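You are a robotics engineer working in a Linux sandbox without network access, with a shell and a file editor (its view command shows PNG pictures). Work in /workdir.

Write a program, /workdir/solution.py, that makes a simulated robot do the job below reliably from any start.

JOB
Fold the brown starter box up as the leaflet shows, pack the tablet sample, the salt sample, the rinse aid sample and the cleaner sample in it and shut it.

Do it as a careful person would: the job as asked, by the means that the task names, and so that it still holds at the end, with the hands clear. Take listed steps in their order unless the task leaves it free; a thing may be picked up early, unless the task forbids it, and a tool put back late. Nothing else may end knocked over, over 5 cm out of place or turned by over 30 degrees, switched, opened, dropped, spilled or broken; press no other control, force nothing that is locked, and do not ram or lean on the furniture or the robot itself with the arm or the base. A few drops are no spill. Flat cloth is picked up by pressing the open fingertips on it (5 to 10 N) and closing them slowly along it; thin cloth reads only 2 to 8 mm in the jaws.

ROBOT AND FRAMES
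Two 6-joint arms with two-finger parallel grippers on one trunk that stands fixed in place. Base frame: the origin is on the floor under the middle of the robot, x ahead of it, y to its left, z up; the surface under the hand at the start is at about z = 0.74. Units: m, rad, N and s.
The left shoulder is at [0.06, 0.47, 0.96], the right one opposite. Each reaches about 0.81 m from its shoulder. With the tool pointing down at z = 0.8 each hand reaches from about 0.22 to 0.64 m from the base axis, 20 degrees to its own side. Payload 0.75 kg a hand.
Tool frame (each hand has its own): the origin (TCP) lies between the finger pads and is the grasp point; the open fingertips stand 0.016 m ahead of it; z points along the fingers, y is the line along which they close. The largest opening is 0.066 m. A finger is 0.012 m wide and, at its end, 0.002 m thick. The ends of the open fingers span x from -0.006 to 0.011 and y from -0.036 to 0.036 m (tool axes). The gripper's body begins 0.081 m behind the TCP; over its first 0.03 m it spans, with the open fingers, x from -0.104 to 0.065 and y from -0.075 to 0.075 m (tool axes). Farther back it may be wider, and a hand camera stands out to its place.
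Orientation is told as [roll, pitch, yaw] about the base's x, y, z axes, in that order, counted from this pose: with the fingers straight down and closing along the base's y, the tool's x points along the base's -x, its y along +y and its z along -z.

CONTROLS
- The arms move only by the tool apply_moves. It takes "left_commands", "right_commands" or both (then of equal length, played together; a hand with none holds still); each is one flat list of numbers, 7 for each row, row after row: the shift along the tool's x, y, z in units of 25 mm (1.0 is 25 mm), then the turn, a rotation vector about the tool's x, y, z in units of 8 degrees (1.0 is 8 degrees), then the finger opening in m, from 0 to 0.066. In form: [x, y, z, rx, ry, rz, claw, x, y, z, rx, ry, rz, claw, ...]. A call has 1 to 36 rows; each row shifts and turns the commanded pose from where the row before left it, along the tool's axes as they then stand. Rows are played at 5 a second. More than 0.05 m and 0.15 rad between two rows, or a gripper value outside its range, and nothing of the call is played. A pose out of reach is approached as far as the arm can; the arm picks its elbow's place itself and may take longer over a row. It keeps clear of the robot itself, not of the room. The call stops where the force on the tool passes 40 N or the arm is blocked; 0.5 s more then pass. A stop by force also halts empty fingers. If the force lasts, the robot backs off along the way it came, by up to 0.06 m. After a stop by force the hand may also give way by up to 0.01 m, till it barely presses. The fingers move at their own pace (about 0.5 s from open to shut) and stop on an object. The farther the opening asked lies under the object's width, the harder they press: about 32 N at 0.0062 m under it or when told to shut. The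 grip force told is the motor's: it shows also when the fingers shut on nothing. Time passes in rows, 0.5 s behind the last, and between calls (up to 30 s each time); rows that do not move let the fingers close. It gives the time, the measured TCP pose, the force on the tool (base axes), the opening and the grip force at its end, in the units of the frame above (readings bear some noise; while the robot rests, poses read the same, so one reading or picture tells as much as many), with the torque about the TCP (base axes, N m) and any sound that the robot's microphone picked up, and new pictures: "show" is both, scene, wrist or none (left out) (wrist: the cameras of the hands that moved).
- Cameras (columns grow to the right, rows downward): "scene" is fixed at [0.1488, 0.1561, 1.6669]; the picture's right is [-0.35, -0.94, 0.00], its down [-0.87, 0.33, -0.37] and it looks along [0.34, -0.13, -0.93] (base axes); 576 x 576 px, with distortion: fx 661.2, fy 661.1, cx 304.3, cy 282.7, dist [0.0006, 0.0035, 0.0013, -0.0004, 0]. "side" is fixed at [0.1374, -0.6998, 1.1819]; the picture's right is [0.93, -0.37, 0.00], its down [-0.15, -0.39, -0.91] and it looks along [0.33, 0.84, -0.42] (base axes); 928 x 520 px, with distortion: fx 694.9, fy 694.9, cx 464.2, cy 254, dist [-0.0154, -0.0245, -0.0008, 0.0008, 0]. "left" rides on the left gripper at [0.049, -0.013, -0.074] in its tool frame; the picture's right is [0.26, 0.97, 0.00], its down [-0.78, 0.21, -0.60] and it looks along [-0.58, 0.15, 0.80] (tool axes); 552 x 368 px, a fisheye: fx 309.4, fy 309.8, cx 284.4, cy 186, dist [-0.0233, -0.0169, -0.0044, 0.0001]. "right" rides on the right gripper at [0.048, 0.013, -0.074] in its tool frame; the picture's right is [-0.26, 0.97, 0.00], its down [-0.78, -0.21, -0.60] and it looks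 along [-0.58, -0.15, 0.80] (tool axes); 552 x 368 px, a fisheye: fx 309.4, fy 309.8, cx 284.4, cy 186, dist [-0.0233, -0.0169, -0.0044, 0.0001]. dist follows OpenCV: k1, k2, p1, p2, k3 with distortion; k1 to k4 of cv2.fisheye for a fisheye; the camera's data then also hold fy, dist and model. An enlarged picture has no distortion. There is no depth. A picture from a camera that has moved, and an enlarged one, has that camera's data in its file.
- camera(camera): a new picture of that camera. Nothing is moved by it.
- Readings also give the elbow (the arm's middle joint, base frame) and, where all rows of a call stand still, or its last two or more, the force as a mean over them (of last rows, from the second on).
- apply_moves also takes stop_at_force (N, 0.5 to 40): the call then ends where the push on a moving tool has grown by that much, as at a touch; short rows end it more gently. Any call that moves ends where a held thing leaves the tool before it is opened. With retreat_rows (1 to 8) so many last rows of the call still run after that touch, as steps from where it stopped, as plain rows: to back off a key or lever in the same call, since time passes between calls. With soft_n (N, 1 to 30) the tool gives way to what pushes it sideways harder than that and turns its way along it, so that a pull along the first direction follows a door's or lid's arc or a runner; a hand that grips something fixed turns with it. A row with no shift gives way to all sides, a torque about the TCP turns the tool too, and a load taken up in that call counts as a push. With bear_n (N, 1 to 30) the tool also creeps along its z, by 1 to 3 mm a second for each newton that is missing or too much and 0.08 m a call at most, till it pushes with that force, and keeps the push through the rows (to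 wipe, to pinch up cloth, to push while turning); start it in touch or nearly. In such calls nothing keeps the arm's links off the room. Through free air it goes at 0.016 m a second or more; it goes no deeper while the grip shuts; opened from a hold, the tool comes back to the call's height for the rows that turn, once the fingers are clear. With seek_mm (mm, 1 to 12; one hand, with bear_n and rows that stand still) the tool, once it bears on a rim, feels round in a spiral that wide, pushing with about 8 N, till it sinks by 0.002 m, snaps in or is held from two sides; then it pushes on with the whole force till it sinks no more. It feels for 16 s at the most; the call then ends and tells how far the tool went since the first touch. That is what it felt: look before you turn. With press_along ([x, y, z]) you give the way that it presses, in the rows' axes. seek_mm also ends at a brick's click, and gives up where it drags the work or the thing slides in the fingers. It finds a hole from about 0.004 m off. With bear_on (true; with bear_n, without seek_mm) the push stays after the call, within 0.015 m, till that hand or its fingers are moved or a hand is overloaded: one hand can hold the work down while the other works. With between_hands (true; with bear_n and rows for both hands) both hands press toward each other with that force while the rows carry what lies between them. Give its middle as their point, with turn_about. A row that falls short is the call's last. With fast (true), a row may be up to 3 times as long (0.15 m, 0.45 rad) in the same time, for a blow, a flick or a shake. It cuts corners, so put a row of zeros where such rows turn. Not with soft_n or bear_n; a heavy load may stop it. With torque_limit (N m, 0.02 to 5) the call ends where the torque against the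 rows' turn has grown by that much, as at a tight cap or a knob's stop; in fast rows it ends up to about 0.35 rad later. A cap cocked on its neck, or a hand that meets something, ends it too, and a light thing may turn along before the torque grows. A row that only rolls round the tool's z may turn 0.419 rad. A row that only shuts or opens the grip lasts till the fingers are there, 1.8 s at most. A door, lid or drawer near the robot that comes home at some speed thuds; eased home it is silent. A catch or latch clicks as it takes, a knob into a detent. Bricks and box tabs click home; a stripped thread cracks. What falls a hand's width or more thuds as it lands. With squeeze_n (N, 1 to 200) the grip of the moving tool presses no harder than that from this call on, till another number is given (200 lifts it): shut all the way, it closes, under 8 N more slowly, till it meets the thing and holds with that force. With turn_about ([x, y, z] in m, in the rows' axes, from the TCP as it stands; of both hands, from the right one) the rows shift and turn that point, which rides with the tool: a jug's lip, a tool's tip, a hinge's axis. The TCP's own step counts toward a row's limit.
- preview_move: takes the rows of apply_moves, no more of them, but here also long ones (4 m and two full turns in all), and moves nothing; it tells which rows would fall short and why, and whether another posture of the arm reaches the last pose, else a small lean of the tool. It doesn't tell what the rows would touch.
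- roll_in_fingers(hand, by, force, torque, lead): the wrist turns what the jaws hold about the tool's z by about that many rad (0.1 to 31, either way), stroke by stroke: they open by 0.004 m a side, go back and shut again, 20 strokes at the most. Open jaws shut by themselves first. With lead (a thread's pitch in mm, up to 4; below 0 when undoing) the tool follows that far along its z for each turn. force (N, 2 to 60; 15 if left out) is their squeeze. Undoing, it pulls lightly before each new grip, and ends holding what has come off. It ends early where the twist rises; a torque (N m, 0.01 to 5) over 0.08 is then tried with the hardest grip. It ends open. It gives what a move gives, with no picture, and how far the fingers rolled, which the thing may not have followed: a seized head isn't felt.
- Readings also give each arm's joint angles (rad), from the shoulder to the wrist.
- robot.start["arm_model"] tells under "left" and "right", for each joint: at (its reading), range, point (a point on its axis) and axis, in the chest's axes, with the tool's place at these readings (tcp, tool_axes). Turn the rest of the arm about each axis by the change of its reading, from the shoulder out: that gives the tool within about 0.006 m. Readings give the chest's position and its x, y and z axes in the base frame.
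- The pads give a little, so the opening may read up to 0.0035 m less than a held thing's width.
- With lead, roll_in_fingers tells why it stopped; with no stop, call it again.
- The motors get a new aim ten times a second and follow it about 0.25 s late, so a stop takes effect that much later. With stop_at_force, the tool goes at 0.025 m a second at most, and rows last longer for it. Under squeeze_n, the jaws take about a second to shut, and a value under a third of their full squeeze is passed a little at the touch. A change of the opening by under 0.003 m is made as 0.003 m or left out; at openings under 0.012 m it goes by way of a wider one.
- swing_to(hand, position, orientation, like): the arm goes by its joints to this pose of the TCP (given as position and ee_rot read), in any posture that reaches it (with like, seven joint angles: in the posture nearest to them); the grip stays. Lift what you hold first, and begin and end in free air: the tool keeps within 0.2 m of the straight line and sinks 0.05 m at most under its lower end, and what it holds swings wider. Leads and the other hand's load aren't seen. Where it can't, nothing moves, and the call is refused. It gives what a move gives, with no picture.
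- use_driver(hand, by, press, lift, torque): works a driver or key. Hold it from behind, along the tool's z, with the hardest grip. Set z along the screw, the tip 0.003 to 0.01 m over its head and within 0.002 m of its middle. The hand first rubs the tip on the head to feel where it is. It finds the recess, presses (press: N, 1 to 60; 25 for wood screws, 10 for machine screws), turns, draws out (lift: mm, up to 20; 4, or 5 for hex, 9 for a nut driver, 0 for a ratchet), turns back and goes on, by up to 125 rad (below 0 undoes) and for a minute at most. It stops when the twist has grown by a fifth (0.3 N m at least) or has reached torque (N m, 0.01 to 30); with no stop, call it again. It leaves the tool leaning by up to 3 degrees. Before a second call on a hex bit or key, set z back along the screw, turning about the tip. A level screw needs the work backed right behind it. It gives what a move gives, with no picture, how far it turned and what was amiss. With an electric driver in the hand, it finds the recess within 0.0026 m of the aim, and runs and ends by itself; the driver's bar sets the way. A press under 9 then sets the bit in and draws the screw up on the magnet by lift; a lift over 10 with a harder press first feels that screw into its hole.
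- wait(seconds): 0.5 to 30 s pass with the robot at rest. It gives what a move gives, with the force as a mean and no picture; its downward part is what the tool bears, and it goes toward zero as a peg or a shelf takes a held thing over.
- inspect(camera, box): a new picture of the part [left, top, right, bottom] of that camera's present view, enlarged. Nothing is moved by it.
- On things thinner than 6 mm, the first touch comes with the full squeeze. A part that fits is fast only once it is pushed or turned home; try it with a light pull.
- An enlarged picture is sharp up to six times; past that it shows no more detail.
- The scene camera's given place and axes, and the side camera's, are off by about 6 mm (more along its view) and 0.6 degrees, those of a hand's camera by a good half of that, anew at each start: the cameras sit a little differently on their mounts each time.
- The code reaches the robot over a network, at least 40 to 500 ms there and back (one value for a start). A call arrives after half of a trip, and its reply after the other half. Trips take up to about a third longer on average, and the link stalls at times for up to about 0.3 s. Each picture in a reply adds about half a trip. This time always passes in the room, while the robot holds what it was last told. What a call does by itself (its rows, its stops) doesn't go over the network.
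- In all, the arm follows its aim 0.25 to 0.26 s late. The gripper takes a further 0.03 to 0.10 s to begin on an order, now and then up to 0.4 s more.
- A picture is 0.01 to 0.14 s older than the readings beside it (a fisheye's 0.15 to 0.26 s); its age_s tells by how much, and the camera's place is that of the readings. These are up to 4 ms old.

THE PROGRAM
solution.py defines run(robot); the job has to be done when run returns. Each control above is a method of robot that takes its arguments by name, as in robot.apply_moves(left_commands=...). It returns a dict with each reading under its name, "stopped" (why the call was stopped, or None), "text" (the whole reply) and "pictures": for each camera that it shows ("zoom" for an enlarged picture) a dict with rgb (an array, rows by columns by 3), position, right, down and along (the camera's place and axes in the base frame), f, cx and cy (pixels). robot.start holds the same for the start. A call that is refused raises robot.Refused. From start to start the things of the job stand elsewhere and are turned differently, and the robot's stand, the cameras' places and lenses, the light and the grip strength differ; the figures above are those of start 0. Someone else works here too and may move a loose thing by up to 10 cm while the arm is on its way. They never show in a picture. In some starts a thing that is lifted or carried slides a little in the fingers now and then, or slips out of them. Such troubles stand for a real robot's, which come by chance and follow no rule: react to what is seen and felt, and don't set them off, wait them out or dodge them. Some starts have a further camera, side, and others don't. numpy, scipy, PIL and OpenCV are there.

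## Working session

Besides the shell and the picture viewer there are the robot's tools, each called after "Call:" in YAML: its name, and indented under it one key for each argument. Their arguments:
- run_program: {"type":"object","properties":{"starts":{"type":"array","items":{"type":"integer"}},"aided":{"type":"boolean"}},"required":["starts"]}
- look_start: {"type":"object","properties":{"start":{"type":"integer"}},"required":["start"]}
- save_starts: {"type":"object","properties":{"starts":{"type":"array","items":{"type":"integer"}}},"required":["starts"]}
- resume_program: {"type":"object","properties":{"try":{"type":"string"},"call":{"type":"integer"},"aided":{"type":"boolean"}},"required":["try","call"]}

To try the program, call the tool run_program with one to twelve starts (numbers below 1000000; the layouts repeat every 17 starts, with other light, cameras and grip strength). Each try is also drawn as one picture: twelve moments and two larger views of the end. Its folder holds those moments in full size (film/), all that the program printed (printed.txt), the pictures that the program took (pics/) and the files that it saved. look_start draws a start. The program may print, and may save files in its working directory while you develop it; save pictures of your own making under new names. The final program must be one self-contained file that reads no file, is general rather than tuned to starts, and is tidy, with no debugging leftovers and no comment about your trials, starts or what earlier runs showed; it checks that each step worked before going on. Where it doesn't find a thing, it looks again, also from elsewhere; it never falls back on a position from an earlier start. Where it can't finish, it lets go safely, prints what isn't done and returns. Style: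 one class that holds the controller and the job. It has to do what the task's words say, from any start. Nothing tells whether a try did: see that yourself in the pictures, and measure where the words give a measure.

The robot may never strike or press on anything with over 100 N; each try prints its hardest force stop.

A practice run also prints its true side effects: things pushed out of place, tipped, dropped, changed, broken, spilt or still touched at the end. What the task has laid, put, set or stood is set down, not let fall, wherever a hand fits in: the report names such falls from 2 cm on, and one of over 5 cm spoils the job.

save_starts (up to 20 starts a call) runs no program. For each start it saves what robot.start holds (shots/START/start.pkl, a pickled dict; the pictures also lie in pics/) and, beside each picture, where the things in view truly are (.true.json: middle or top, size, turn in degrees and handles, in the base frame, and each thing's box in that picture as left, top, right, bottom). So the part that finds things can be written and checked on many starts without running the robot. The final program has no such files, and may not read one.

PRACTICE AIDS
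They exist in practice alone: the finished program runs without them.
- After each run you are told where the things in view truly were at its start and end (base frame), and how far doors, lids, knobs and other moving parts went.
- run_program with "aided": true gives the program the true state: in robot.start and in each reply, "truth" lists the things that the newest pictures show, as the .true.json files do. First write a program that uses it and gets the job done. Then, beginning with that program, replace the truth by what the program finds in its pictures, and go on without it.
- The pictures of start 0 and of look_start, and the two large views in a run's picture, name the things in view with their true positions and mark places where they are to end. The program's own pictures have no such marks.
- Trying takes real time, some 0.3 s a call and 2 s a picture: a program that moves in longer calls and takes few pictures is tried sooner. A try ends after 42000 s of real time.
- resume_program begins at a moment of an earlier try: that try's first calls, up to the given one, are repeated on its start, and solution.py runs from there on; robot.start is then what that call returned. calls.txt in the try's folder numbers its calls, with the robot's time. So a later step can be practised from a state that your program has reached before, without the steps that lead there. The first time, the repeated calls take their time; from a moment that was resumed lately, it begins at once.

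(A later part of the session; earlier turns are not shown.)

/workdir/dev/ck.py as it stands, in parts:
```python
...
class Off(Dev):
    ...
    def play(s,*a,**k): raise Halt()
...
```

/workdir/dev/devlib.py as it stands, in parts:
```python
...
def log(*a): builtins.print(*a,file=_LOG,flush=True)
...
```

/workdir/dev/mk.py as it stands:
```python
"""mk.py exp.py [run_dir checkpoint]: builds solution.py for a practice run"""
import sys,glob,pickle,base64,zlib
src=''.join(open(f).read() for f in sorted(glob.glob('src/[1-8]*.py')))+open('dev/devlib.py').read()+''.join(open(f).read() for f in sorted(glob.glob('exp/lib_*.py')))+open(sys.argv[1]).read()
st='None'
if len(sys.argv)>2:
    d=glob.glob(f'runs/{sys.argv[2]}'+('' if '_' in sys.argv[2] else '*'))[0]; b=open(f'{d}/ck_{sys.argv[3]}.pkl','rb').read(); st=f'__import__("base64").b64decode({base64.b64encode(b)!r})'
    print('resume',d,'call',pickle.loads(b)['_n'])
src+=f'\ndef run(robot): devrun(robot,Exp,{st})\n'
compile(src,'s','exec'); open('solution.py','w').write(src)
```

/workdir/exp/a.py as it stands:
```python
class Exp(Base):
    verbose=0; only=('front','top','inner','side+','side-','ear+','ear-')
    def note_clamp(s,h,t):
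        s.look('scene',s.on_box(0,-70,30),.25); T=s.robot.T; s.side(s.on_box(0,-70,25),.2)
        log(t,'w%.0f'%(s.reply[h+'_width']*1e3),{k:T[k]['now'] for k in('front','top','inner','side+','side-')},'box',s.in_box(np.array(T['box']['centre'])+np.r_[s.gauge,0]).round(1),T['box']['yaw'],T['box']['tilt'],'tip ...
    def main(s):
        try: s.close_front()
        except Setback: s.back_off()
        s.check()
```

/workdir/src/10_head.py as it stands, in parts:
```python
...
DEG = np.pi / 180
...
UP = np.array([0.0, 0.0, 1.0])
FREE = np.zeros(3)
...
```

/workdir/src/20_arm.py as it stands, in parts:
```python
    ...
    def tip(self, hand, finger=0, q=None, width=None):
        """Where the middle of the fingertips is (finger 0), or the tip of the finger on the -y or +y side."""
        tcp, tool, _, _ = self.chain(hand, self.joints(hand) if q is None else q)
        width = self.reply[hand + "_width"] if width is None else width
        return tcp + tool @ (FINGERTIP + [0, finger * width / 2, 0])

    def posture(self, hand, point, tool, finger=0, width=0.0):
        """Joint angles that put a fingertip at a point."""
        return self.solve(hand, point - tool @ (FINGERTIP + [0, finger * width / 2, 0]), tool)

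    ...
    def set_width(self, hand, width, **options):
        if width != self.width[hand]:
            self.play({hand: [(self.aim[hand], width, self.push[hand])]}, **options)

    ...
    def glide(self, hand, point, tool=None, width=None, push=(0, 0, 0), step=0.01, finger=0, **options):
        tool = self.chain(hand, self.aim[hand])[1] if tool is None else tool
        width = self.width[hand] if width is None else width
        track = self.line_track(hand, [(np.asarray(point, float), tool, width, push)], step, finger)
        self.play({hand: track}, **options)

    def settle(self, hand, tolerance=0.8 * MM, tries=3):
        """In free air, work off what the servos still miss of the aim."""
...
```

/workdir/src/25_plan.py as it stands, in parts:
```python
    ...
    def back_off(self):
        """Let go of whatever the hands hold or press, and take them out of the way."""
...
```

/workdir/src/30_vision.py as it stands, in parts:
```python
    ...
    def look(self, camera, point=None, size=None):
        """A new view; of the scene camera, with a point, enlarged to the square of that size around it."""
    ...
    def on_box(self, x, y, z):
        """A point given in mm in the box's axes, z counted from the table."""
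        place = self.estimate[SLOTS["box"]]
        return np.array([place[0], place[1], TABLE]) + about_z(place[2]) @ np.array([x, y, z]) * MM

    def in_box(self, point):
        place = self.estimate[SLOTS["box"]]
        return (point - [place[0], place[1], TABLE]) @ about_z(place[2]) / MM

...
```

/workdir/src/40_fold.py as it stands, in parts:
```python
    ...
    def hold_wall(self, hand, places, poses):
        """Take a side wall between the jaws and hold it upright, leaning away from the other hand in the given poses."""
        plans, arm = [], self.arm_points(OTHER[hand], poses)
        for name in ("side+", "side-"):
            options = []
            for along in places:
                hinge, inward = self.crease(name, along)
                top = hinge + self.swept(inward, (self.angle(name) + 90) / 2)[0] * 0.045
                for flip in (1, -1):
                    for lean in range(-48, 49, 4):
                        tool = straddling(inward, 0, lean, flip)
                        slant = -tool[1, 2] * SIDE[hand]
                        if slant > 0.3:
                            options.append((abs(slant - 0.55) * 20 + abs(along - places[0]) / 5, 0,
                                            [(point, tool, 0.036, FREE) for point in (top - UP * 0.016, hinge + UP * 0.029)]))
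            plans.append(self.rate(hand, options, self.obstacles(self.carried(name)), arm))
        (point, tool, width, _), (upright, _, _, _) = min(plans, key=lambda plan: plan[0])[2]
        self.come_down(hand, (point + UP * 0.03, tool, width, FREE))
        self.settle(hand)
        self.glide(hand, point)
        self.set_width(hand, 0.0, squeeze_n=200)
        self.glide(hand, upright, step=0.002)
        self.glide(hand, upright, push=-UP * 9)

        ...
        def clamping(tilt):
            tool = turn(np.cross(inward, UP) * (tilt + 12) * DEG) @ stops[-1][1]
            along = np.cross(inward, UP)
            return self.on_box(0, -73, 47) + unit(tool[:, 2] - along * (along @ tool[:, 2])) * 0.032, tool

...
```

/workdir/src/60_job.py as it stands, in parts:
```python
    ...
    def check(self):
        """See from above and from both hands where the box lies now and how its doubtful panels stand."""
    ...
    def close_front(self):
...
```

```bash
cd /workdir && cat dev/devlib.py; cat dev/brief.py dev/last.sh dev/logs.sh; grep -n "def roll_front" -A 42 runs/094_start0/solution.py | head -60
```

```text
import pickle, builtins, time
np.set_printoptions(precision=2,suppress=True,linewidth=200)
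_LOG=open('log.txt','w') if not globals().get('OFFLINE') else None
def log(*a): builtins.print(*a,file=_LOG,flush=True)
TN={'front wall':'front','wall top':'top','inner wall':'inner','back wall':'back','lid':'lid','lid flap':'flap'}
for _s,_m in(('right','+'),('left','-')): TN.update({_s+' side':'side'+_m,_s+' front ear':'ear'+_m,_s+' back ear':'rear'+_m,_s+' lid wing':'wing'+_m})
class Spy:
    def __init__(s,r,n=0): s.r=r; s.n=n; s.start=r.start; s.Refused=r.Refused; s.T={}; s.fresh={}; s.recent=set(); s.note(r.start)
    def look_near(s,j): pass
    def note(s,r):
        t=r.get('truth') or []
        if isinstance(t,dict): t=t['things']
        s.fresh={}
        for x in t:
            n=x['name'].replace('brown starter box ',''); s.fresh[TN.get(n,n.replace('brown starter ',''))]=x
        s.T.update(s.fresh); s.recent|=set(s.fresh)
    def __getattr__(s,k):
        def f(**a):
            r=getattr(s.r,k)(**a); s.n+=1
            if r.get('pictures'): s.note(r)
            if r.get('stopped'): log('   STOP call',s.n,r['stopped'][:75])
            for l in r.get('text','').split('\n'):
                if any(w in l for w in('sound','heard','click','short','microphone','reach')): log('   TEXT call',s.n,l.replace('approached as far as the arm can','')[:130])
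            return r
        return f
KEEP=('estimate','sent','aim','heading','trim','push','width','mount','scene_camera')
class Dev(StarterBoxJob):
    def __init__(s,robot,state=None):
        s.shots=0; s.views=[]
        if state is None: super().__init__(Spy(robot))
        else:
            st=pickle.loads(state); s.__dict__.update(st); s.robot=Spy(robot,st['_n']); s.robot.T={**st.get('_T',{}),**s.robot.T}; s.edges=s.cut_edges(); s.grids=s.panel_grids()
            s.scene_camera['rgb']=np.zeros((576,576,3),np.uint8)
    def checkpoint(s,name):
        st={k:v for k,v in s.__dict__.items() if k not in('robot','edges','grids','views','shots','checks')}; st['_n']=s.robot.n; st['_T']=s.robot.T
        st['scene_camera']={k:v for k,v in s.scene_camera.items() if k!='rgb'}; st['reply']={k:v for k,v in s.reply.items() if k not in('pictures','arm_model','truth')}
        open(f'ck_{name}.pkl','wb').write(pickle.dumps(st))
    def as_view(s,camera,picture):
        v=super().as_view(camera,picture); s.views.append(dict({k:x for k,x in v.items() if k not in('brown','light')},T=dict(s.robot.T),fresh=list(s.robot.fresh),est=s.estimate.copy(),n=s.robot.n)); return v
    def dump(s): pickle.dump(dict(views=s.views,mount=s.mount,scene_camera=s.scene_camera,estimate=s.estimate,checks=getattr(s,'checks',[])),open('views.pkl','wb'))
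    def rep(s,h,f=0,tag=''):
        q=s.joints(h); p=s.in_box(s.tip(h,f)); a=s.in_box(s.tip(h,f,s.aim[h],s.width[h]))
        log('t%.0f c%d'%(s.reply['time'],s.robot.n),tag,h,'aim',a.round(1),'tip',p.round(1),'dq',np.degrees(q-s.aim[h]).round(1),'F',s.reply[h+'_contact_force'],'w',s.reply[h+'_width'])
    def truth(s,P=None,size=0.36,tag=''):
        v=s.look('scene',s.on_box(0,0,0) if P is None else P,size); t=s.robot.fresh
        log('   TRUE',tag,{k:x['now'] for k,x in t.items() if 'now' in x and abs(x['now'])>0.5},[t['box'][k] for k in('centre','yaw','tilt')] if 'box' in t else ''); return v
    def adopt(s):
        T=s.robot.T; b=T['box']; yaw=b['yaw']*DEG
        if not hasattr(s,'gauge'): s.gauge=(s.estimate[SLOTS['box']][:2]-b['centre'][:2]) if not getattr(s,'ops',0) else np.array([.003,.001])
        s.estimate[SLOTS['box']]=[*(s.gauge+b['centre'][:2]),yaw]
        for k in FOLDS:
            if k in s.robot.recent: s.estimate[SLOTS[k]]=T[k]['now']*DEG
    def side(s,P,size):
        c=s.sidecam; d=np.array(P)-c['position']; z=d@c['along']
        u=c['cx']+c['f']*(d@c['right'])/z; v=c['cy']+c['f']*(d@c['down'])/z
        H,W=520,928; hh=size/2*c['f']/z; hw=hh*W/H
        u=np.clip(u,hw,W-hw); v=np.clip(v,hh,H-hh)
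        return s.robot.inspect(camera='side',box=[int(u-hw),int(v-hh),int(u+hw),int(v+hh)])
    def overlay(s,view,matches=(),scale=1,arms=False,wire=False):
        im=cv2.resize(np.ascontiguousarray(view['rgb'][:,:,::-1]),None,fx=scale,fy=scale,interpolation=cv2.INTER_CUBIC)
        px=lambda q:(int((q[0]+.5)*scale),int((q[1]+.5)*scale))
        if arms:
            m=cv2.resize(s.hidden_by_arms(view),None,fx=scale,fy=scale)>0.5; cs,_=cv2.findContours(m.astype(np.uint8),cv2.RETR_LIST,cv2.CHAIN_APPROX_NONE); cv2.drawContours(im,cs,-1,(255,255,0),1)
        if wire:
            for n,(sh,ax) in s.panel_frames().items():
                c=np.array(PANELS[n][3],float); c=np.vstack([np.linspace(a,b,6) for a,b in zip(c,np.roll(c,-1,0))]); P=sh+np.c_[c,c[:,0]*0]*MM@ax.T
                cv2.polylines(im,[np.array([px(q) for q in s.project(view,P)])],True,(255,255,255),1)
        for m in matches:
            if m['view'] is view:
                for q,g,f in zip(m['targets'],m['good'],m['found']): cv2.circle(im,px(q),1,(0,255,0) if g else (0,0,255) if f else (255,0,0),-1)
        return im
def devrun(robot,cls,state=None):
    d=cls(robot,state)
    if state is None and 'side' in robot.start['pictures']: d.sidecam={k:v for k,v in robot.start['pictures']['side'].items() if k!='rgb'}
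    try: d.main()
    except Exception:
        import traceback; log(traceback.format_exc()[-500:] if not isinstance(__import__('sys').exc_info()[1],Unfinished) else 'UNFINISHED'); builtins.print('EXC')
    finally: d.dump()
"""brief.py n: one short line per run"""
import sys,glob,re
for d in sorted(glob.glob('/workdir/runs/*'))[-int(sys.argv[1]):]:
    out=[]
    for l in open(d+'/log.txt'):
        m=re.match(r'\s*(\d+) c(\d+) t(\d+) (.*?) \|(.*)=>(.*)',l)
        if m:
            op=m[4].split(); n=op[0] if op else '-'; res=m[6].split(); tgt=op[1] if len(op)>1 else ''
            short={'fold_over':'F','fold_ear':'E','tilt_box':'T','roll_front':'ROLL','drag':'d','pull_sample':'pull','pack':'P'}.get(n,n)
            if n in('fold_over','fold_ear','tilt_box'): r=tgt+''.join(x[len(tgt):] for x in res if x.startswith(tgt))
            elif n in('pack','pull_sample'): r=tgt[:3]
            elif n in('drag','cal'): r=''
            else: r=','.join(x for x in res if x[0] not in '@d' and x[0].isalpha() and not x.startswith(('ear','rear')))
            cost=' '.join(re.findall(r'\b[lr]\d\d+(?:\[[^\]]*\])?',m[5])).replace(' ','')
            out.append(f'{m[1]}{short}:{r}'.rstrip(':')+(f'({cost})' if cost else '')+(' BACK' if 'BACKOFF' in m[5] else ''))
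        elif 'STOP' in l: out.append('STOP'+('(left)' if 'left the' in l else ''))
        elif 'TEXT' in l:
            x='click' if 'click' in l else 'body' if 'body' in l else 'reach' if 'reach' in l else l.split(None,3)[3][:30].strip()
            if out[-1:]!=[x]: out.append(x)
        else: out.append(l.strip()[:110])
    print(d.split('/')[-1],' '.join(out))
#!/bin/bash
cd /workdir; d=$(ls -d runs/* | tail -1); echo $d; cut -c1-${1:-220} $d/log.txt
#!/bin/bash
# logs.sh n [width]
cd /workdir; for d in $(ls -d runs/* | tail -$1); do echo "== $d"; cut -c1-${2:-200} $d/log.txt; done
1196:    def roll_front(self, spots):
1197-        """Roll the wall top and the inner wall over the ears, and squeeze the tabs into their slots.
1198-
1199-        The back of the inner finger does the rolling. It lets the front wall lean out a little, so that the wall top
1200-        slides over the ears and draws the sides upright."""
1201-        hand, inward = self.front_hand(), self.crease("front", 0)[1]
1202-        _, y, z = self.in_box(self.on_panel("inner", 0, -165.5))
1203-        way = [(y - 20, z - 12, 28, 48, 0, 0), (-98, 74, 28, 48, 1, 0), (-78, 77, 28, 48, 1.5, 0), (-62, 78, 28, 48, 2, 0),
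1204-               (-49, 72, 28, 52, 2, -1), (-41, 62, 25, 56, 1.5, -2), (-38, 51, 20, 58, 0.5, -2.5), (-39, 43, 15, 58, 0.5, -3),
1205-               (-39, 35, 10, 50, 0, -3), (-39, 27, 3, 39, 0, -3), (-40, 19, -5, 37, 0, -2), (-42, 13, -12, 37, 0, -1)]
1206-        options = [(abs(lean) / 12, flip,
1207-                    [(self.on_box(0, y, z), straddling(inward, tilt, lean, flip), width * MM, inward * on + UP * up)
1208-                     for y, z, tilt, width, on, up in way]) for flip in (1, -1) for lean in range(-18, 19, 6)]
1209-        finger, stops, poses = self.choose(hand, options, self.obstacles(self.carried("front")))
1210-
1211-        def clamping(tilt):
1212-            tool = turn(np.cross(inward, UP) * (tilt + 12) * DEG) @ stops[-1][1]
1213-            along = np.cross(inward, UP)
1214-            return self.on_box(0, -73, 47) + unit(tool[:, 2] - along * (along @ tool[:, 2])) * 0.032, tool
1215-
1216-        poses.append((self.posture(hand, *clamping(-28), -finger, 0.012), 0.012))
1217-        self.hold_down(OTHER[hand], spots, poses)
1218-        self.doubtful = ["side+", "side-", "ear+", "ear-", *self.carried("front")]
1219-        self.come_down(hand, stops[0], finger)
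1220-        self.play({hand: [(self.aim[hand], stops[0][2], FREE)]}, squeeze_n=200)
1221-        clicks = self.clicks
1222-        self.trace(hand, stops[1:], finger)
1223-        for tilt, order in ((-12, 0.03), (-12, 0.025), (-12, 0), (-16, 0), (-20, 0), (-24, 0), (-28, 0), (-12, 0), (0, 0),
1224-                            (-12, 0), (-20, 0), (-28, 0)):
1225-            goal = self.posture(hand, *clamping(tilt), -finger, max(order, self.reply[hand + "_width"]))
1226-            self.play({hand: [(q, order, FREE) for q in np.linspace(self.aim[hand], goal, 4)[[1, 2, 3, 3]]]})
1227-            self.note_clamp(hand, tilt)
1228-            if self.clicks >= clicks + 2:
1229-                break
1230-        self.set_width(hand, 0.035)
1231-        self.glide(hand, self.on_box(0, -68, 30), clamping(0)[1])
1232-        for name in self.doubtful:
1233-            self.estimate[SLOTS[name]] = 90 * DEG
1234-        self.withdraw(hand)
1235-        self.withdraw(OTHER[hand])
1236-
1237-    def note_clamp(self, hand, tilt):
1238-        pass
```

```bash
cd /workdir && ls runs | tail -20; for r in 099 100; do echo == $r; cat runs/${r}*/log.txt 2>/dev/null | cut -c1-220 || true; done; grep -h roll_front runs/094_*/log.txt runs/093*/log.txt | cut -c1-330
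```

```text
088_start3
089_start3
090_start3
091_start3
092_start3
093_start3
094_start0
094_start10
094_start11
094_start14
094_start16
094_start5
094_start7
094_start9
095_start5
096_start5
097_start10
098_start10
099_start10
100_start10
== 099
True
  choice left cost 0 lacks [0. 0. 0. 0.] at [  -0. -147.   70.] z [-0.1   0.47 -0.88] q [-32.  26. 110. -43.  31.   3.]
  choice right cost 5 lacks [0. 0. 0. 2.] at [98. 15. 30.] z [ 0.   -0.64 -0.77] q [ 52.  33. 111.  86.  22.  65.]
  choice right cost 5 lacks [0. 0. 0. 0.] at [-99.  25.  30.] z [ 0.   -0.69 -0.72] q [32. 52. 73. 58. 43. 84.]
     [  0. -98.  82.] lag [ 1. -5. -9.] x [-1.3  1.1 -4.7] w48 F [-11  11  10] q [-38  28 102 -36  32 -10] {'inner': 4, 'side-': 92, 'top': 5, 'front': 70, 'ear+': 82, 'ear-': 89}
     [  0. -78.  86.] lag [ 1. -7. -7.] x [-0.8  0.4 -4.9] w49 F [-9  8 11] q [-40  29  99 -34  33 -14] {'inner': 10, 'side-': 92, 'top': 11, 'front': 78, 'ear+': 85, 'ear-': 89, 'side+': 73}
     [ -0. -62.  86.] lag [ 1. -7. -7.] x [-0.4 -0.2 -5. ] w49 F [-7  6 10] q [-42  31  96 -32  33 -18] {'inner': 10, 'side-': 92, 'top': 11, 'front': 87, 'ear+': 89, 'ear-': 90, 'side+': 73}
     [  0. -50.  81.] lag [ 1. -4. -5.] x [-0.2 -0.5 -5. ] w49 F [-6  4 10] q [-43  33  94 -31  33 -19] {'inner': 15, 'top': 43, 'side-': 92, 'front': 75, 'ear+': 85, 'ear-': 90, 'side+': 74}
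     [ -0. -41.  72.] lag [-2.  4.  7.] x [ 0.3 -1.1 -1.7] w55 F [-7 10  7] q [-44  35  93 -32  32 -19] {'top': 43, 'inner': 8, 'side-': 92, 'front': 91, 'ear+': 100, 'ear-': 90, 'side+': 76}
     [  0. -36.  61.] lag [-2.  4.  3.] x [-0.8  0.3 -1.9] w58 F [-10  10   8] q [-45  36  91 -26  33 -25] {'top': 57, 'inner': 10, 'front': 91, 'side-': 92, 'ear+': 102, 'ear-': 90, 'side+': 80}
     [  0. -35.  51.] lag [-2.  2. -0.] x [-2.1  1.8 -3.5] w61 F [-8  9 10] q [-46  38  88 -17  37 -34] {'top': 68, 'front': 90, 'inner': 17, 'side-': 92, 'ear+': 102, 'ear-': 90, 'side+': 85}
     [ -0. -37.  43.] lag [-0. -2. -1.] x [-2.   1.6 -3.8] w61 F [-10  11   8] q [-48  40  84  -9  41 -40] {'top': 70, 'front': 90, 'inner': 32, 'side-': 92, 'ear+': 98, 'ear-': 90, 'side+': 87}
     [  0. -39.  35.] lag [ 1. -2. -1.] x [-1.3  0.7 -3.3] w50 F [-9  8  9] q [-49  43  79  -3  47 -46] {'top': 78, 'front': 88, 'inner': 44, 'side-': 92, 'ear+': 91, 'ear-': 90, 'side+': 88}
     [  0. -39.  27.] lag [ 1. -2. -0.] x [-0.8  0.2 -2.9] w40 F [-7  7  7] q [-52  47  71   3  56 -51] {'top': 79, 'inner': 57, 'front': 87, 'side-': 92, 'ear+': 90, 'ear-': 90, 'side+': 88}
     [  0. -40.  19.] lag [-1. -3. -0.] x [-0.6 -0.4 -2.8] w37 F [-9 11  6] q [-54  52  62   9  67 -55] {'inner': 65, 'top': 79, 'front': 87, 'side-': 92, 'ear+': 89, 'ear-': 90, 'side+': 88}
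     [ -0. -42.  13.] lag [-1. -3. -1.] x [-0.3 -1.  -3. ] w37 F [-12  13   5] q [-55  58  52  12  76 -56] {'inner': 73, 'top': 79, 'front': 88, 'side-': 92, 'ear+': 89, 'ear-': 90, 'side+': 88}
18 c637 t1063 roll_front | held inner73 top79 front88 side-92 ear+89 ear-90 side+88 -12:30 -12:26 -12:11 -16:11 -20:13 -24:15 -28:17 -12:10 0:8 -12:10 -20:13 -28:17 => top46 inner68 side+89 ear+86 side-86 ear-84 rear-71 
== 100
-12 w30 {'front': 87.8, 'top': 78.3, 'inner': 80.2, 'side+': 90.0, 'side-': 91.9} box [-1.2  6.   1. ] 179.0 0 tips [  2. -72.  15.] [  2. -42.   9.]
   STOP call 598 stopped in row 2 (left hand): the held thing left the tool; the commanded p
-12 w24 {'front': 89.0, 'top': 80.2, 'inner': 85.6, 'side+': 90.0, 'side-': 91.7} box [-1.2  5.   2. ] 178.0 0 tips [  2. -72.  15.] [  2. -49.  10.]
-12 w11 {'front': 90.6, 'top': 68.7, 'inner': 111.3, 'side+': 89.9, 'side-': 91.7} box [-3.2  5.9  3. ] 178.0 1 tips [ -0. -69.  16.] [ -0. -58.  14.]
-16 w12 {'front': 90.6, 'top': 70.9, 'inner': 109.2, 'side+': 90.0, 'side-': 91.6} box [-1.  1.  5.] 178.0 3 tips [  2. -73.  21.] [  2. -62.  18.]
-20 w13 {'front': 90.6, 'top': 73.2, 'inner': 107.0, 'side+': 90.1, 'side-': 91.5} box [-1. -0.  6.] 178.0 3 tips [  2. -76.  23.] [  2. -63.  19.]
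-24 w16 {'front': 90.6, 'top': 74.4, 'inner': 105.9, 'side+': 90.1, 'side-': 91.4} box [0. 0. 6.] 178.0 4 tips [  3. -78.  25.] [  2. -63.  19.]
-28 w18 {'front': 90.6, 'top': 74.6, 'inner': 105.7, 'side+': 90.2, 'side-': 91.2} box [ 0. -1.  7.] 178.0 4 tips [  2. -80.  27.] [  1. -64.  19.]
-12 w10 {'front': 90.5, 'top': 73.6, 'inner': 106.7, 'side+': 90.1, 'side-': 91.2} box [-3.1  1.9  5. ] 177.0 3 tips [ -2. -71.  21.] [ -2. -62.  19.]
0 w8 {'front': 89.9, 'top': 72.7, 'inner': 107.5, 'side+': 90.1, 'side-': 91.3} box [-1.1  2.   2. ] 178.0 1 tips [  1. -70.  14.] [  1. -62.  14.]
-12 w10 {'front': 90.5, 'top': 75.3, 'inner': 105.0, 'side+': 90.1, 'side-': 91.5} box [0. 0. 5.] 178.0 3 tips [  3. -73.  20.] [  3. -63.  18.]
-20 w14 {'front': 90.6, 'top': 76.3, 'inner': 104.1, 'side+': 90.2, 'side-': 91.4} box [ 0. -1.  6.] 178.0 3 tips [  2. -77.  22.] [  2. -64.  18.]
-28 w18 {'front': 90.6, 'top': 76.7, 'inner': 103.7, 'side+': 90.2, 'side-': 91.2} box [ 0.1 -2.   7. ] 178.0 4 tips [  2. -81.  26.] [  2. -65.  18.]
18 c649 t1066 roll_front | held inner74 front87 top80 side-92 ear+89 ear-90 side+90 => front90 top76 inner103 side+90 ear+90 side-91 ear-90 rear-70 @403,-7,178 d[-1, 5, 0]
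16 c534 t866 roll_front | held inner47 top98 front88 ear-90 ear+90 side-90 side+90 -12:31 -12:25 -12:14 -16:11 -20:12 => front90 top79 inner100 side+90 ear+90 side-90 ear-90  
19 c608 t1038 roll_front | BACKOFF => front59 top29 ear+87 ear-86 @401,-14,178 d[-3, -2, 0]
20 c643 t1094 roll_front | BACKOFF => top37 inner8 side+86 side-86  
21 c686 t1162 roll_front | held inner47 top98 front88 ear-90 ear+90 side-90 side+90 -12:30 -12:27 -12:10 -16:11 -20:13 => front90 top80 inner99 side+90 ear+90 side-90 ear-90  
17 c560 t1024 roll_front | BACKOFF => front58 top30 side+74 ear+84 ear-84  
18 c605 t1100 roll_front | held inner48 top98 front88 ear+90 ear-90 side+91 side-92 -12:30 -12:26 -12:10 -16:11 -20:12 -24:14 => front90 top80 inner99 side+91 ear+90 side-90 ear-90 @403,-32,180 d[0, 4, 1]
18 c569 t1030 roll_front | BACKOFF => front54 top31 inner5 side+80 ear+80 side-79 ear-80  
19 c616 t1106 roll_front | held inner47 top98 front88 ear-90 ear+90 side-90 side+90 -12:30 -12:25 -12:10 -16:10 -20:13 => front90 top80 inner99 side+90 ear+90 side-90 ear-90  
18 c575 t1073 roll_front | BACKOFF => front54 top30 inner7 side+80 ear+80 @397,1,2 d[-3, -1, 0]
19 c621 t1149 roll_front | held inner48 top98 front88 ear+90 ear-90 side+90 side-90 -12:30 -12:26 -12:18 -16:12 -20:13 => front89 top80 inner99 side+90 ear+90 side-90 ear-90  
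17 c546 t904 roll_front | BACKOFF => front56 top30 side+76 side-76  
18 c589 t969 roll_front | held inner46 top98 front88 ear-90 ear+90 side-90 side+90 -12:30 -12:26 -12:11 -16:11 -20:12 -24:14 => front90 top80 inner99 side+90 ear+90 side-90 ear-90  
17 c565 t905 roll_front | held inner46 top98 front88 ear+90 ear-90 side+90 side-90 -12:28 -12:27 -12:21 -16:19 -20:15 -24:16 -28:18 => front90 top80 inner99 side+90 ear+90 side-90 ear-90  
```

```bash
cd /workdir && sed -i 's/for point in (top - UP \* 0.016, hinge + UP \* 0.029)\]))/for point in (top - UP * 0.016, hinge + UP * 0.029 - inward * 0.0025)]))/' src/40_fold.py && grep -n "0.0025" src/40_fold.py && sed -i 's/verbose=0; only/verbose=2; only/' exp/a.py && sed -i 's/; s.side(s.on_box(0,-70,25),.2)//' exp/a.py && python3 dev/mk.py exp/a.py 094_start10 18; grep -E "side[+-] \||ear[+-] \|" runs/094_start10/log.txt | cut -c1-200
```

```text
241:                                            [(point, tool, 0.036, FREE) for point in (top - UP * 0.016, hinge + UP * 0.029 - inward * 0.0025)]))
resume runs/094_start10 call 571
 5 c191 t320 fold_over side+ | r32[0, 0, 0, 10] held side+145 ear+-22 rear+-22 => side+90 ear+-23 rear+-23 @426,32,-179 d[3, -2, 0]
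 7 c254 t421 tilt_box side- | held side+87 side-38 top side-39 back8 wing-9 => side-16  
 9 c307 t512 fold_over side- | held side-142 ear--14 rear--14 => side-86 ear--10 rear--10  
11 c359 t604 fold_ear ear- | held ear-133 side-75 rear--10 => side-74 ear-78  
12 c393 t664 fold_ear rear- | held rear-135 side-70 ear-78 => side-70 rear-77  
14 c443 t757 fold_ear ear+ | held ear+133 side+84 rear+-23 => side+85 ear+78  
15 c476 t817 fold_ear rear+ | held rear+134 side+68 ear+78 => side+72 rear+78  
```

Call:
resume_program:
  try: "094_start10"
  call: 571
  aided: true

```text
start 10: the program ran to its end; ended at 1057 s after 68 calls; force stops 3, the hardest at 40 N; side effects: none; picture: runs/101_start10/film.png
truly, at the start (base frame, m): brown starter box middle [0.415, 0.012, 0.741], turned -174.0 degrees; tablet sample middle [0.655, 0.252, 0.749], turned -73.0 degrees; brown starter box inside top [0.415, 0.01, 0.743], turned -174.0 degrees; salt sample middle [0.629, 0.135, 0.749], turned -91.0 degrees; rinse aid sample middle [0.673, -0.157, 0.749], turned -172.0 degrees; cleaner sample middle [0.729, -0.252, 0.749], turned 52.0 degrees; brown starter box inner wall middle [0.399, 0.157, 0.741], turned to 0.0 degrees (shut 90.0, open 0.0); brown starter box wall top middle [0.401, 0.132, 0.741], turned to -0.0 degrees (shut 90.0, open 0.0); brown starter box front wall middle [0.404, 0.106, 0.741], turned to -0.0 degrees (shut 90.0, open 0.0); brass hose adapter middle [0.408, 0.312, 0.759], turned -90.0 degrees; brown starter box right front ear middle [0.291, 0.096, 0.741], turned to -0.0 degrees (shut 90.0, open 0.0); brown starter box left front ear middle [0.517, 0.121, 0.741], turned to -0.0 degrees (shut 90.0, open 0.0); blue coil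 middle [0.496, 0.329, 0.755], turned -83.0 degrees; yellow strainer middle [0.398, 0.375, 0.75], turned -90.0 degrees; brown starter box right side middle [0.301, -0.001, 0.741], turned to 0.0 degrees (shut 90.0, open 0.0); brown starter box left side middle [0.528, 0.025, 0.741], turned to 0.0 degrees (shut 90.0, open 0.0)
truly, at the end (base frame, m): brown starter box middle [0.404, -0.016, 0.742], turned 178.0 degrees; tablet sample middle [0.655, 0.252, 0.749], turned -73.0 degrees; brown starter box inside top [0.404, -0.017, 0.743], turned 178.0 degrees; salt sample middle [0.629, 0.135, 0.749], turned -91.0 degrees; rinse aid sample middle [0.673, -0.157, 0.749], turned -172.0 degrees; cleaner sample middle [0.729, -0.252, 0.749], turned 52.0 degrees; yellow strainer middle [0.398, 0.375, 0.75], turned -90.0 degrees; green flow restrictor middle [0.403, 0.43, 0.746], turned -90.0 degrees; brass hose adapter middle [0.408, 0.312, 0.759], turned -90.0 degrees; bamboo tray middle [0.473, -0.463, 0.751], turned -90.0 degrees; brown starter box lid flap middle [0.394, -0.283, 0.742], turned to 0.1 degrees (shut 90.0, open 0.0); orange coil middle [0.496, 0.411, 0.755], turned -95.0 degrees; blue coil middle [0.496, 0.329, 0.755], turned -83.0 degrees; inlet valve body middle [0.502, 0.54, 0.765], turned -90.0 degrees; brown starter box right lid wing middle [0.293, -0.198, 0.742], turned to 1.2 degrees (shut 90.0, open 0.0); brown starter box lid middle [0.397, -0.199, 0.742], turned to 0.1 degrees (shut 90.0, open 0.0)
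truly, parts that move: brown starter box inner wall turns from 90 (shut) to 0 (open) degrees: 0 at the start, 0 to 110.6 on the way, 100.8 at the end; brown starter box wall top turns from 90 (shut) to 0 (open) degrees: -0 at the start, -0 to 98.1 on the way, 78.1 at the end; brown starter box front wall turns from 90 (shut) to 0 (open) degrees: -0 at the start, -0 to 91.2 on the way, 89.5 at the end; brown starter box right front ear turns from 90 (shut) to 0 (open) degrees: -0 at the start, -0 to 104.1 on the way, 89.6 at the end; brown starter box left front ear turns from 90 (shut) to 0 (open) degrees: -0 at the start, -0 to 105.3 on the way, 89.6 at the end; brown starter box right side turns from 90 (shut) to 0 (open) degrees: 0 at the start, 0 to 90 on the way, 89.2 at the end; brown starter box left side turns from 90 (shut) to 0 (open) degrees: 0 at the start, 0 to 90.3 on the way, 90 at the end; brown starter box lid flap turns from 90 (shut) to 0 (open) degrees: 0.1 at the start, 0.1 to 0.1 on the way, 0.1 at the end
```

```bash
cd /workdir && dev/last.sh 240 | sed 's/lag.*x \[/x[/; s/q \[[^]]*\]//'
```

```text
runs/101_start10
  choice left cost 0 lacks [0. 0. 0. 0.] at [   0. -149.   64.] z [-0.1   0.47 -0.88] 
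  choice right cost 2 lacks [0. 0. 0. 0.] at [98. 15. 30.] z [ 0.   -0.64 -0.77] 
  choice right cost 5 lacks [0. 0. 0. 0.] at [-99.  25.  30.] z [ 0.   -0.69 -0.72] 
     [  0. -98.  74.] x[ 0.  -0.1 -0. ] w48 F [-8  8  3]  {'side+': 89, 'inner': 2, 'top': 2, 'front': 73, 'ear-': 83, 'ear+': 88, 'side-': 70}
     [  0. -78.  77.] x[ 0.3 -0.6  0.3] w48 F [-9  9  2]  {'side+': 90, 'inner': 2, 'top': 3, 'front': 87, 'ear-': 88, 'ear+': 89, 'side-': 70}
     [ -0. -62.  78.] x[ 0.1 -0.1  0.3] w47 F [-10  12   2]  {'side+': 90, 'inner': 7, 'top': 9, 'front': 91, 'ear-': 93, 'ear+': 90, 'side-': 70}
     [  0. -49.  72.] x[ 0.6 -0.3  0.7] w52 F [-8 13  5]  {'top': 27, 'side+': 89, 'inner': 12, 'front': 91, 'ear-': 99, 'ear+': 103, 'side-': 72}
     [ -0. -41.  62.] x[-0.   1.  -1.6] w55 F [-7 11  6]  {'top': 44, 'side+': 89, 'inner': 12, 'front': 91, 'ear-': 104, 'ear+': 104, 'side-': 75}
     [ -0. -38.  51.] x[-0.2  1.4 -3.3] w58 F [-6  9  7]  {'top': 66, 'side+': 89, 'inner': 12, 'front': 91, 'ear-': 105, 'ear+': 92, 'side-': 83}
     [  0. -39.  43.] x[ 0.4  0.7 -2.8] w58 F [-5  7  6]  {'top': 88, 'front': 90, 'side+': 89, 'inner': 12, 'ear-': 99, 'ear+': 90, 'side-': 90}
     [  0. -39.  35.] x[ 0.1  0.9 -3.3] w50 F [-7  9  8]  {'top': 98, 'front': 89, 'inner': 16, 'side+': 90, 'ear-': 90, 'ear+': 90, 'side-': 90}
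     [  0. -39.  27.] x[-0.2  0.8 -3.6] w39 F [-8 10  7]  {'top': 98, 'inner': 26, 'front': 90, 'side+': 90, 'ear+': 90, 'ear-': 90, 'side-': 90}
     [  0. -40.  19.] x[-0.5  0.5 -3.4] w37 F [-10  13   6]  {'inner': 37, 'top': 98, 'front': 90, 'side+': 90, 'ear+': 90, 'ear-': 90, 'side-': 90}
     [ -0. -42.  13.] x[-0.8  0.2 -3.5] w37 F [-12  16   8]  {'inner': 44, 'top': 98, 'front': 90, 'side+': 90, 'ear+': 90, 'ear-': 90, 'side-': 90}
-12 w32 {'front': 90.4, 'top': 97.2, 'inner': 54.6, 'side+': 90.0, 'side-': 90.1} box [2.9 2.1 1. ] 177.0 0 tips [  0. -74.  17.] [  0. -43.  11.]
-12 w27 {'front': 90.5, 'top': 96.8, 'inner': 58.8, 'side+': 90.0, 'side-': 90.1} box [2.9 2.1 1. ] 177.0 0 tips [  0. -73.  17.] [  0. -47.  12.]
-12 w11 {'front': 90.6, 'top': 69.5, 'inner': 110.6, 'side+': 89.8, 'side-': 90.0} box [1.9 4.1 2. ] 176.0 0 tips [ -2. -72.  17.] [ -2. -60.  15.]
-16 w13 {'front': 90.6, 'top': 73.4, 'inner': 106.8, 'side+': 89.9, 'side-': 90.1} box [ 3.  -0.9  2. ] 178.0 1 tips [  2. -77.  19.] [  2. -64.  16.]
-20 w14 {'front': 90.6, 'top': 74.4, 'inner': 105.8, 'side+': 90.0, 'side-': 90.2} box [ 3.  -0.9  3. ] 178.0 1 tips [  2. -78.  21.] [  2. -65.  16.]
-24 w16 {'front': 90.6, 'top': 75.5, 'inner': 104.9, 'side+': 90.0, 'side-': 90.2} box [ 3.  -0.9  3. ] 178.0 1 tips [  2. -80.  22.] [  2. -65.  16.]
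   STOP call 621 stopped in row 4 (left hand): the force on the tool passed its limit at 40 
   STOP call 623 stopped in row 5 (left hand): the force on the tool passed its limit at 40 
   STOP call 628 stopped in row 6 (left hand): the force on the tool passed its limit at 40 
18 c639 t1056 roll_front | held inner44 top98 front90 side+90 ear+90 ear-90 side-90 BACKOFF => front90 top78 inner101 side+89 ear+90 side-90 ear-90  
```

```bash
cd /workdir && grep -h -B1 -A1 click runs/094_start{0,10,7}/log.txt | cut -c1-160 | head -20; python3 - <<'E'
import re
s=open('/workdir/src/40_fold.py').read()
a=s.index("        for tilt, order in ((-12, 0.03)"); b=s.index("        self.set_width(hand, 0.035)\n        self.glide(hand, self.on_box(0, -68, 30)")
open('/workdir/exp/old/clamp_sweep.txt','w').write(s[a:b])
s=s[:a]+"        self.clamp(hand, finger, clamping)\n"+s[b:]
open('/workdir/src/40_fold.py','w').write(s)
E
cat > exp/a.py <<'E'
class Exp(Base):
    verbose=0; only=('front','top','inner','side+','side-','ear+','ear-')
    def note_clamp(s,h,t):
        s.look('scene',s.on_box(0,-70,30),.25); T=s.robot.T
        log(t,'w%.1f'%(s.reply[h+'_width']*1e3),'g%.0f'%s.reply[h+'_grip_force'],[T[k]['now'] for k in('front','top','inner')],'box',s.in_box(np.array(T['box']['centre'])+np.r_[s.gauge,0]).round(0),'tips',s.in_box(s.tip(h,1)).round(0)[1:],s.in_box(s.tip(h,-1)).round(0)[1:],'F',np.round(s.reply[h+'_contact_force']))
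    def clamp(self,hand,finger,clamping):
        for tilt,order,down,sq in ((-12,.03,0,200),(-12,.025,0,200),(-10,.021,0,200),(-8,.018,0,200),(-6,.015,0,200),(-4,.012,0,200),(-4,.012,8,200),(-4,.012,0,200),(-4,0,0,5),(-4,0,10,5),(-4,0,0,10),(-4,0,15,10),(-4,0,0,20),(-4,0,20,20)):
            goal = self.posture(hand, *clamping(tilt), -finger, max(order, .011))
            self.play({hand: [(q, order, -UP*down) for q in np.linspace(self.aim[hand], goal, 4)[[1, 2, 3, 3,3]]]},squeeze_n=sq)
            self.note_clamp(hand,(tilt,order,down,sq))
            if self.clicks>=2: break
    def main(s):
        try: s.close_front()
        except Setback: s.back_off()
        s.check()
E
python3 dev/mk.py exp/a.py 094_start10 18
```

```text
15 c491 t801 fold_over front | held inner8 top34 front76 => front42 top18 inner1 ear+77  
   TEXT call 517 heard: click, click
16 c534 t866 roll_front | held inner47 top98 front88 ear-90 ear+90 side-90 side+90 -12:31 -12:25 -12:14 -16:11 -20:12 => front90 top79 inner100 side+90 ear+90 s
--
   STOP call 664 stopped in row 4 (left hand): the held thing left the tool; the commanded p
   TEXT call 669 heard: click, click
21 c686 t1162 roll_front | held inner47 top98 front88 ear-90 ear+90 side-90 side+90 -12:30 -12:27 -12:10 -16:11 -20:13 => front90 top80 inner99 side+90 ear+90 s
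--
17 c546 t904 roll_front | BACKOFF => front56 top30 side+76 side-76  
   TEXT call 572 heard: click, click
   TEXT call 573 left hand out of reach, : row 1 (row 1: the arm can't take that pose from this posture; short by 0.0 m and 0.052 rad)
resume runs/094_start10 call 571
```

Call:
resume_program:
  try: "094_start10"
  call: 571
  aided: true

```text
start 10: the program ran to its end; ended at 1069 s after 72 calls; force stops 0; side effects: none; picture: runs/102_start10/film.png
truly, at the start (base frame, m): brown starter box middle [0.415, 0.012, 0.741], turned -174.0 degrees; tablet sample middle [0.655, 0.252, 0.749], turned -73.0 degrees; brown starter box inside top [0.415, 0.01, 0.743], turned -174.0 degrees; salt sample middle [0.629, 0.135, 0.749], turned -91.0 degrees; rinse aid sample middle [0.673, -0.157, 0.749], turned -172.0 degrees; cleaner sample middle [0.729, -0.252, 0.749], turned 52.0 degrees; brown starter box inner wall middle [0.399, 0.157, 0.741], turned to 0.0 degrees (shut 90.0, open 0.0); brown starter box wall top middle [0.401, 0.132, 0.741], turned to -0.0 degrees (shut 90.0, open 0.0); brown starter box front wall middle [0.404, 0.106, 0.741], turned to -0.0 degrees (shut 90.0, open 0.0); brass hose adapter middle [0.408, 0.312, 0.759], turned -90.0 degrees; brown starter box right front ear middle [0.291, 0.096, 0.741], turned to -0.0 degrees (shut 90.0, open 0.0); brown starter box left front ear middle [0.517, 0.121, 0.741], turned to -0.0 degrees (shut 90.0, open 0.0); blue coil middle [0.496, 0.329, 0.755], turned -83.0 degrees; yellow strainer middle [0.398, 0.375, 0.75], turned -90.0 degrees; brown starter box right side middle [0.301, -0.001, 0.741], turned to 0.0 degrees (shut 90.0, open 0.0); brown starter box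 left side middle [0.528, 0.025, 0.741], turned to 0.0 degrees (shut 90.0, open 0.0)
truly, at the end (base frame, m): brown starter box middle [0.404, -0.017, 0.742], turned 178.0 degrees; tablet sample middle [0.655, 0.252, 0.749], turned -73.0 degrees; brown starter box inside top [0.404, -0.018, 0.743], turned 178.0 degrees; salt sample middle [0.629, 0.135, 0.749], turned -91.0 degrees; rinse aid sample middle [0.673, -0.157, 0.749], turned -172.0 degrees; cleaner sample middle [0.729, -0.252, 0.749], turned 52.0 degrees; yellow strainer middle [0.398, 0.375, 0.75], turned -90.0 degrees; green flow restrictor middle [0.403, 0.43, 0.746], turned -90.0 degrees; brass hose adapter middle [0.408, 0.312, 0.759], turned -90.0 degrees; bamboo tray middle [0.473, -0.463, 0.751], turned -90.0 degrees; brown starter box lid flap middle [0.395, -0.284, 0.742], turned to 0.1 degrees (shut 90.0, open 0.0); orange coil middle [0.496, 0.411, 0.755], turned -95.0 degrees; blue coil middle [0.496, 0.329, 0.755], turned -83.0 degrees; inlet valve body middle [0.502, 0.54, 0.765], turned -90.0 degrees; brown starter box right lid wing middle [0.294, -0.199, 0.742], turned to 1.1 degrees (shut 90.0, open 0.0); brown starter box lid middle [0.397, -0.2, 0.742], turned to -0.0 degrees (shut 90.0, open 0.0)
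truly, parts that move: brown starter box inner wall turns from 90 (shut) to 0 (open) degrees: 0 at the start, 0 to 108.2 on the way, 107 at the end; brown starter box wall top turns from 90 (shut) to 0 (open) degrees: -0 at the start, -0 to 98.4 on the way, 70.1 at the end; brown starter box front wall turns from 90 (shut) to 0 (open) degrees: -0 at the start, -0 to 91.4 on the way, 89.6 at the end; brown starter box right front ear turns from 90 (shut) to 0 (open) degrees: -0 at the start, -0 to 106.2 on the way, 89.6 at the end; brown starter box left front ear turns from 90 (shut) to 0 (open) degrees: -0 at the start, -0 to 105.2 on the way, 89.6 at the end; brown starter box right side turns from 90 (shut) to 0 (open) degrees: 0 at the start, 0 to 90 on the way, 88.5 at the end; brown starter box left side turns from 90 (shut) to 0 (open) degrees: 0 at the start, 0 to 90.3 on the way, 88.3 at the end; brown starter box lid flap turns from 90 (shut) to 0 (open) degrees: 0.1 at the start, 0.1 to 0.1 on the way, 0.1 at the end
```

```bash
cd /workdir && dev/last.sh 240
```

```text
runs/102_start10
(-12, 0.03, 0, 200) w31.5 g1 [90.3, 97.1, 53.2] box [3. 2. 1.] tips [-74.  20.] [-44.  14.] F [ 12. -18.  -2.]
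(-12, 0.025, 0, 200) w25.8 g4 [90.2, 97.2, 58.6] box [3. 1. 1.] tips [-74.  20.] [-49.  15.] F [ 12. -20.   0.]
(-10, 0.021, 0, 200) w23.5 g12 [90.2, 94.8, 62.0] box [3. 0. 2.] tips [-75.  20.] [-51.  16.] F [-4.  4.  0.]
(-8, 0.018, 0, 200) w21.3 g13 [89.8, 90.1, 69.4] box [3. 0. 1.] tips [-74.  20.] [-53.  17.] F [ 12. -18.  -1.]
(-6, 0.015, 0, 200) w18.0 g12 [88.9, 82.2, 82.6] box [3. 0. 1.] tips [-74.  19.] [-56.  18.] F [ 10. -14.  -0.]
(-4, 0.012, 0, 200) w14.5 g11 [89.2, 73.8, 96.7] box [3. 0. 1.] tips [-73.  19.] [-59.  18.] F [ 10. -14.   0.]
(-4, 0.012, 8, 200) w14.3 g10 [88.9, 74.1, 96.6] box [3. 0. 1.] tips [-73.  19.] [-59.  18.] F [ 3. -5.  5.]
(-4, 0.012, 0, 200) w14.1 g10 [88.9, 74.0, 96.8] box [3. 0. 2.] tips [-74.  19.] [-59.  18.] F [ 2. -5. -4.]
(-4, 0, 0, 5) w14.3 g6 [88.9, 73.9, 96.9] box [3. 0. 2.] tips [-74.  19.] [-59.  18.] F [ 5. -8. -4.]
(-4, 0, 10, 5) w14.3 g6 [88.9, 73.9, 96.9] box [ 3. -1.  1.] tips [-74.  18.] [-60.  18.] F [ 11. -13.   6.]
(-4, 0, 0, 10) w14.3 g8 [89.0, 73.8, 97.1] box [ 3. -1.  2.] tips [-74.  19.] [-60.  18.] F [ 11. -13.  -5.]
(-4, 0, 15, 10) w13.9 g8 [89.0, 73.8, 97.3] box [ 3. -1.  1.] tips [-74.  18.] [-60.  17.] F [-0.  1. 11.]
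(-4, 0, 0, 20) w13.3 g15 [89.4, 72.1, 100.0] box [ 3. -1.  2.] tips [-74.  19.] [-61.  18.] F [-1.  1. -2.]
(-4, 0, 20, 20) w9.9 g15 [89.8, 69.8, 108.2] box [ 3. -1.  1.] tips [-74.  17.] [-64.  17.] F [-2.  6. 18.]
18 c643 t1069 roll_front | held inner44 top98 front90 side+90 ear-90 ear+90 side-90 => front90 top70 inner107 side+88 ear+90 side-88 ear-90  
```

```bash
cd /workdir && cat > exp/a.py <<'E'
class Exp(Base):
    verbose=0; only=('front','top','inner','side+','side-','ear+','ear-')
    def note_clamp(s,h,t):
        s.look('scene',s.on_box(0,-70,30),.25); T=s.robot.T
        f,a,b=[T[k]['now']*DEG for k in('front','top','inner')]
        y=-71.5-45*np.cos(f)-7*np.cos(f+a)-45*np.cos(f+a+b); z=1.5+45*np.sin(f)+7*np.sin(f+a)+45*np.sin(f+a+b)
        log(t,'w%.1f'%(s.reply[h+'_width']*1e3),'g%.0f'%s.reply[h+'_grip_force'],[T[k]['now'] for k in('front','top','inner')],'tab %.1f %.1f'%(y,z),'box',s.in_box(np.array(T['box']['centre'])+np.r_[s.gauge,0]).round(0),'tips',s.in_box(s.tip(h,1)).round(0)[1:],s.in_box(s.tip(h,-1)).round(0)[1:],'F',np.round(s.reply[h+'_contact_force']))
    def clamp(self,hand,finger,clamping):
        for tilt,order,down,sq in ((-12,.03,0,200),(-8,.025,0,200),(-4,0,0,200),(-4,0,0,200),(-4,0,0,10),(-4,0,0,4),(-4,0.02,0,200)):
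            goal = self.posture(hand, *clamping(tilt), -finger, max(order, .011) if order!=.02 else .02)
            self.play({hand: [(q, order, -UP*down) for q in np.linspace(self.aim[hand], goal, 4)[[1, 2, 3, 3,3]]]},squeeze_n=sq)
            self.note_clamp(hand,(tilt,order,down,sq))
            if order==0: y=self.in_box(self.tip(hand))[1]
        tool=clamping(0)[1]
        self.glide(hand,self.on_box(0,y,25),tool,.03); self.glide(hand,self.on_box(0,y,58)); self.set_width(hand,0.); self.settle(hand)
        self.glide(hand,self.on_box(0,y,50),step=.003)
        for f in (0,4,8,12,16,20,25):
            self.play({hand:[(self.aim[hand],0.,-UP*f)]*3}); self.note_clamp(hand,f)
        self.play({hand:[(self.aim[hand],0.,FREE)]*2}); self.glide(hand,self.on_box(0,y,62)); self.note_clamp(hand,'off')
    def main(s):
        try: s.close_front()
        except Setback: s.back_off()
        s.check()
E
python3 dev/mk.py exp/a.py 094_start10 18
```

```text
resume runs/094_start10 call 571
```

Call:
resume_program:
  try: "094_start10"
  call: 571
  aided: true

```text
start 10: the program ran to its end; ended at 1080 s after 84 calls; force stops 0; side effects: none; picture: runs/103_start10/film.png
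truly, at the start (base frame, m): brown starter box middle [0.415, 0.012, 0.741], turned -174.0 degrees; tablet sample middle [0.655, 0.252, 0.749], turned -73.0 degrees; brown starter box inside top [0.415, 0.01, 0.743], turned -174.0 degrees; salt sample middle [0.629, 0.135, 0.749], turned -91.0 degrees; rinse aid sample middle [0.673, -0.157, 0.749], turned -172.0 degrees; cleaner sample middle [0.729, -0.252, 0.749], turned 52.0 degrees; brown starter box inner wall middle [0.399, 0.157, 0.741], turned to 0.0 degrees (shut 90.0, open 0.0); brown starter box wall top middle [0.401, 0.132, 0.741], turned to -0.0 degrees (shut 90.0, open 0.0); brown starter box front wall middle [0.404, 0.106, 0.741], turned to -0.0 degrees (shut 90.0, open 0.0); brass hose adapter middle [0.408, 0.312, 0.759], turned -90.0 degrees; brown starter box right front ear middle [0.291, 0.096, 0.741], turned to -0.0 degrees (shut 90.0, open 0.0); brown starter box left front ear middle [0.517, 0.121, 0.741], turned to -0.0 degrees (shut 90.0, open 0.0); blue coil middle [0.496, 0.329, 0.755], turned -83.0 degrees; yellow strainer middle [0.398, 0.375, 0.75], turned -90.0 degrees; brown starter box right side middle [0.301, -0.001, 0.741], turned to 0.0 degrees (shut 90.0, open 0.0); brown starter box left side middle [0.528, 0.025, 0.741], turned to 0.0 degrees (shut 90.0, open 0.0)
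truly, at the end (base frame, m): brown starter box middle [0.403, -0.017, 0.742], turned 177.0 degrees; tablet sample middle [0.655, 0.252, 0.749], turned -73.0 degrees; brown starter box inside top [0.403, -0.019, 0.743], turned 177.0 degrees; salt sample middle [0.629, 0.135, 0.749], turned -91.0 degrees; rinse aid sample middle [0.673, -0.157, 0.749], turned -172.0 degrees; cleaner sample middle [0.729, -0.252, 0.749], turned 52.0 degrees; yellow strainer middle [0.398, 0.375, 0.75], turned -90.0 degrees; green flow restrictor middle [0.403, 0.43, 0.746], turned -90.0 degrees; brass hose adapter middle [0.408, 0.312, 0.759], turned -90.0 degrees; bamboo tray middle [0.473, -0.463, 0.751], turned -90.0 degrees; brown starter box lid flap middle [0.391, -0.285, 0.742], turned to 0.1 degrees (shut 90.0, open 0.0); orange coil middle [0.496, 0.411, 0.755], turned -95.0 degrees; blue coil middle [0.496, 0.329, 0.755], turned -83.0 degrees; inlet valve body middle [0.502, 0.54, 0.765], turned -90.0 degrees; brown starter box right lid wing middle [0.291, -0.198, 0.742], turned to 1.1 degrees (shut 90.0, open 0.0); brown starter box lid middle [0.395, -0.2, 0.742], turned to -0.0 degrees (shut 90.0, open 0.0)
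truly, parts that move: brown starter box inner wall turns from 90 (shut) to 0 (open) degrees: 0 at the start, 0 to 110.8 on the way, 98.4 at the end; brown starter box wall top turns from 90 (shut) to 0 (open) degrees: -0 at the start, -0 to 97.8 on the way, 80.6 at the end; brown starter box front wall turns from 90 (shut) to 0 (open) degrees: -0 at the start, -0 to 91.2 on the way, 89.4 at the end; brown starter box right front ear turns from 90 (shut) to 0 (open) degrees: -0 at the start, -0 to 103.5 on the way, 89.6 at the end; brown starter box left front ear turns from 90 (shut) to 0 (open) degrees: -0 at the start, -0 to 105.4 on the way, 89.6 at the end; brown starter box right side turns from 90 (shut) to 0 (open) degrees: 0 at the start, 0 to 90 on the way, 89.4 at the end; brown starter box left side turns from 90 (shut) to 0 (open) degrees: 0 at the start, 0 to 90 on the way, 89.4 at the end; brown starter box lid flap turns from 90 (shut) to 0 (open) degrees: 0.1 at the start, 0.1 to 0.1 on the way, 0.1 at the end
```

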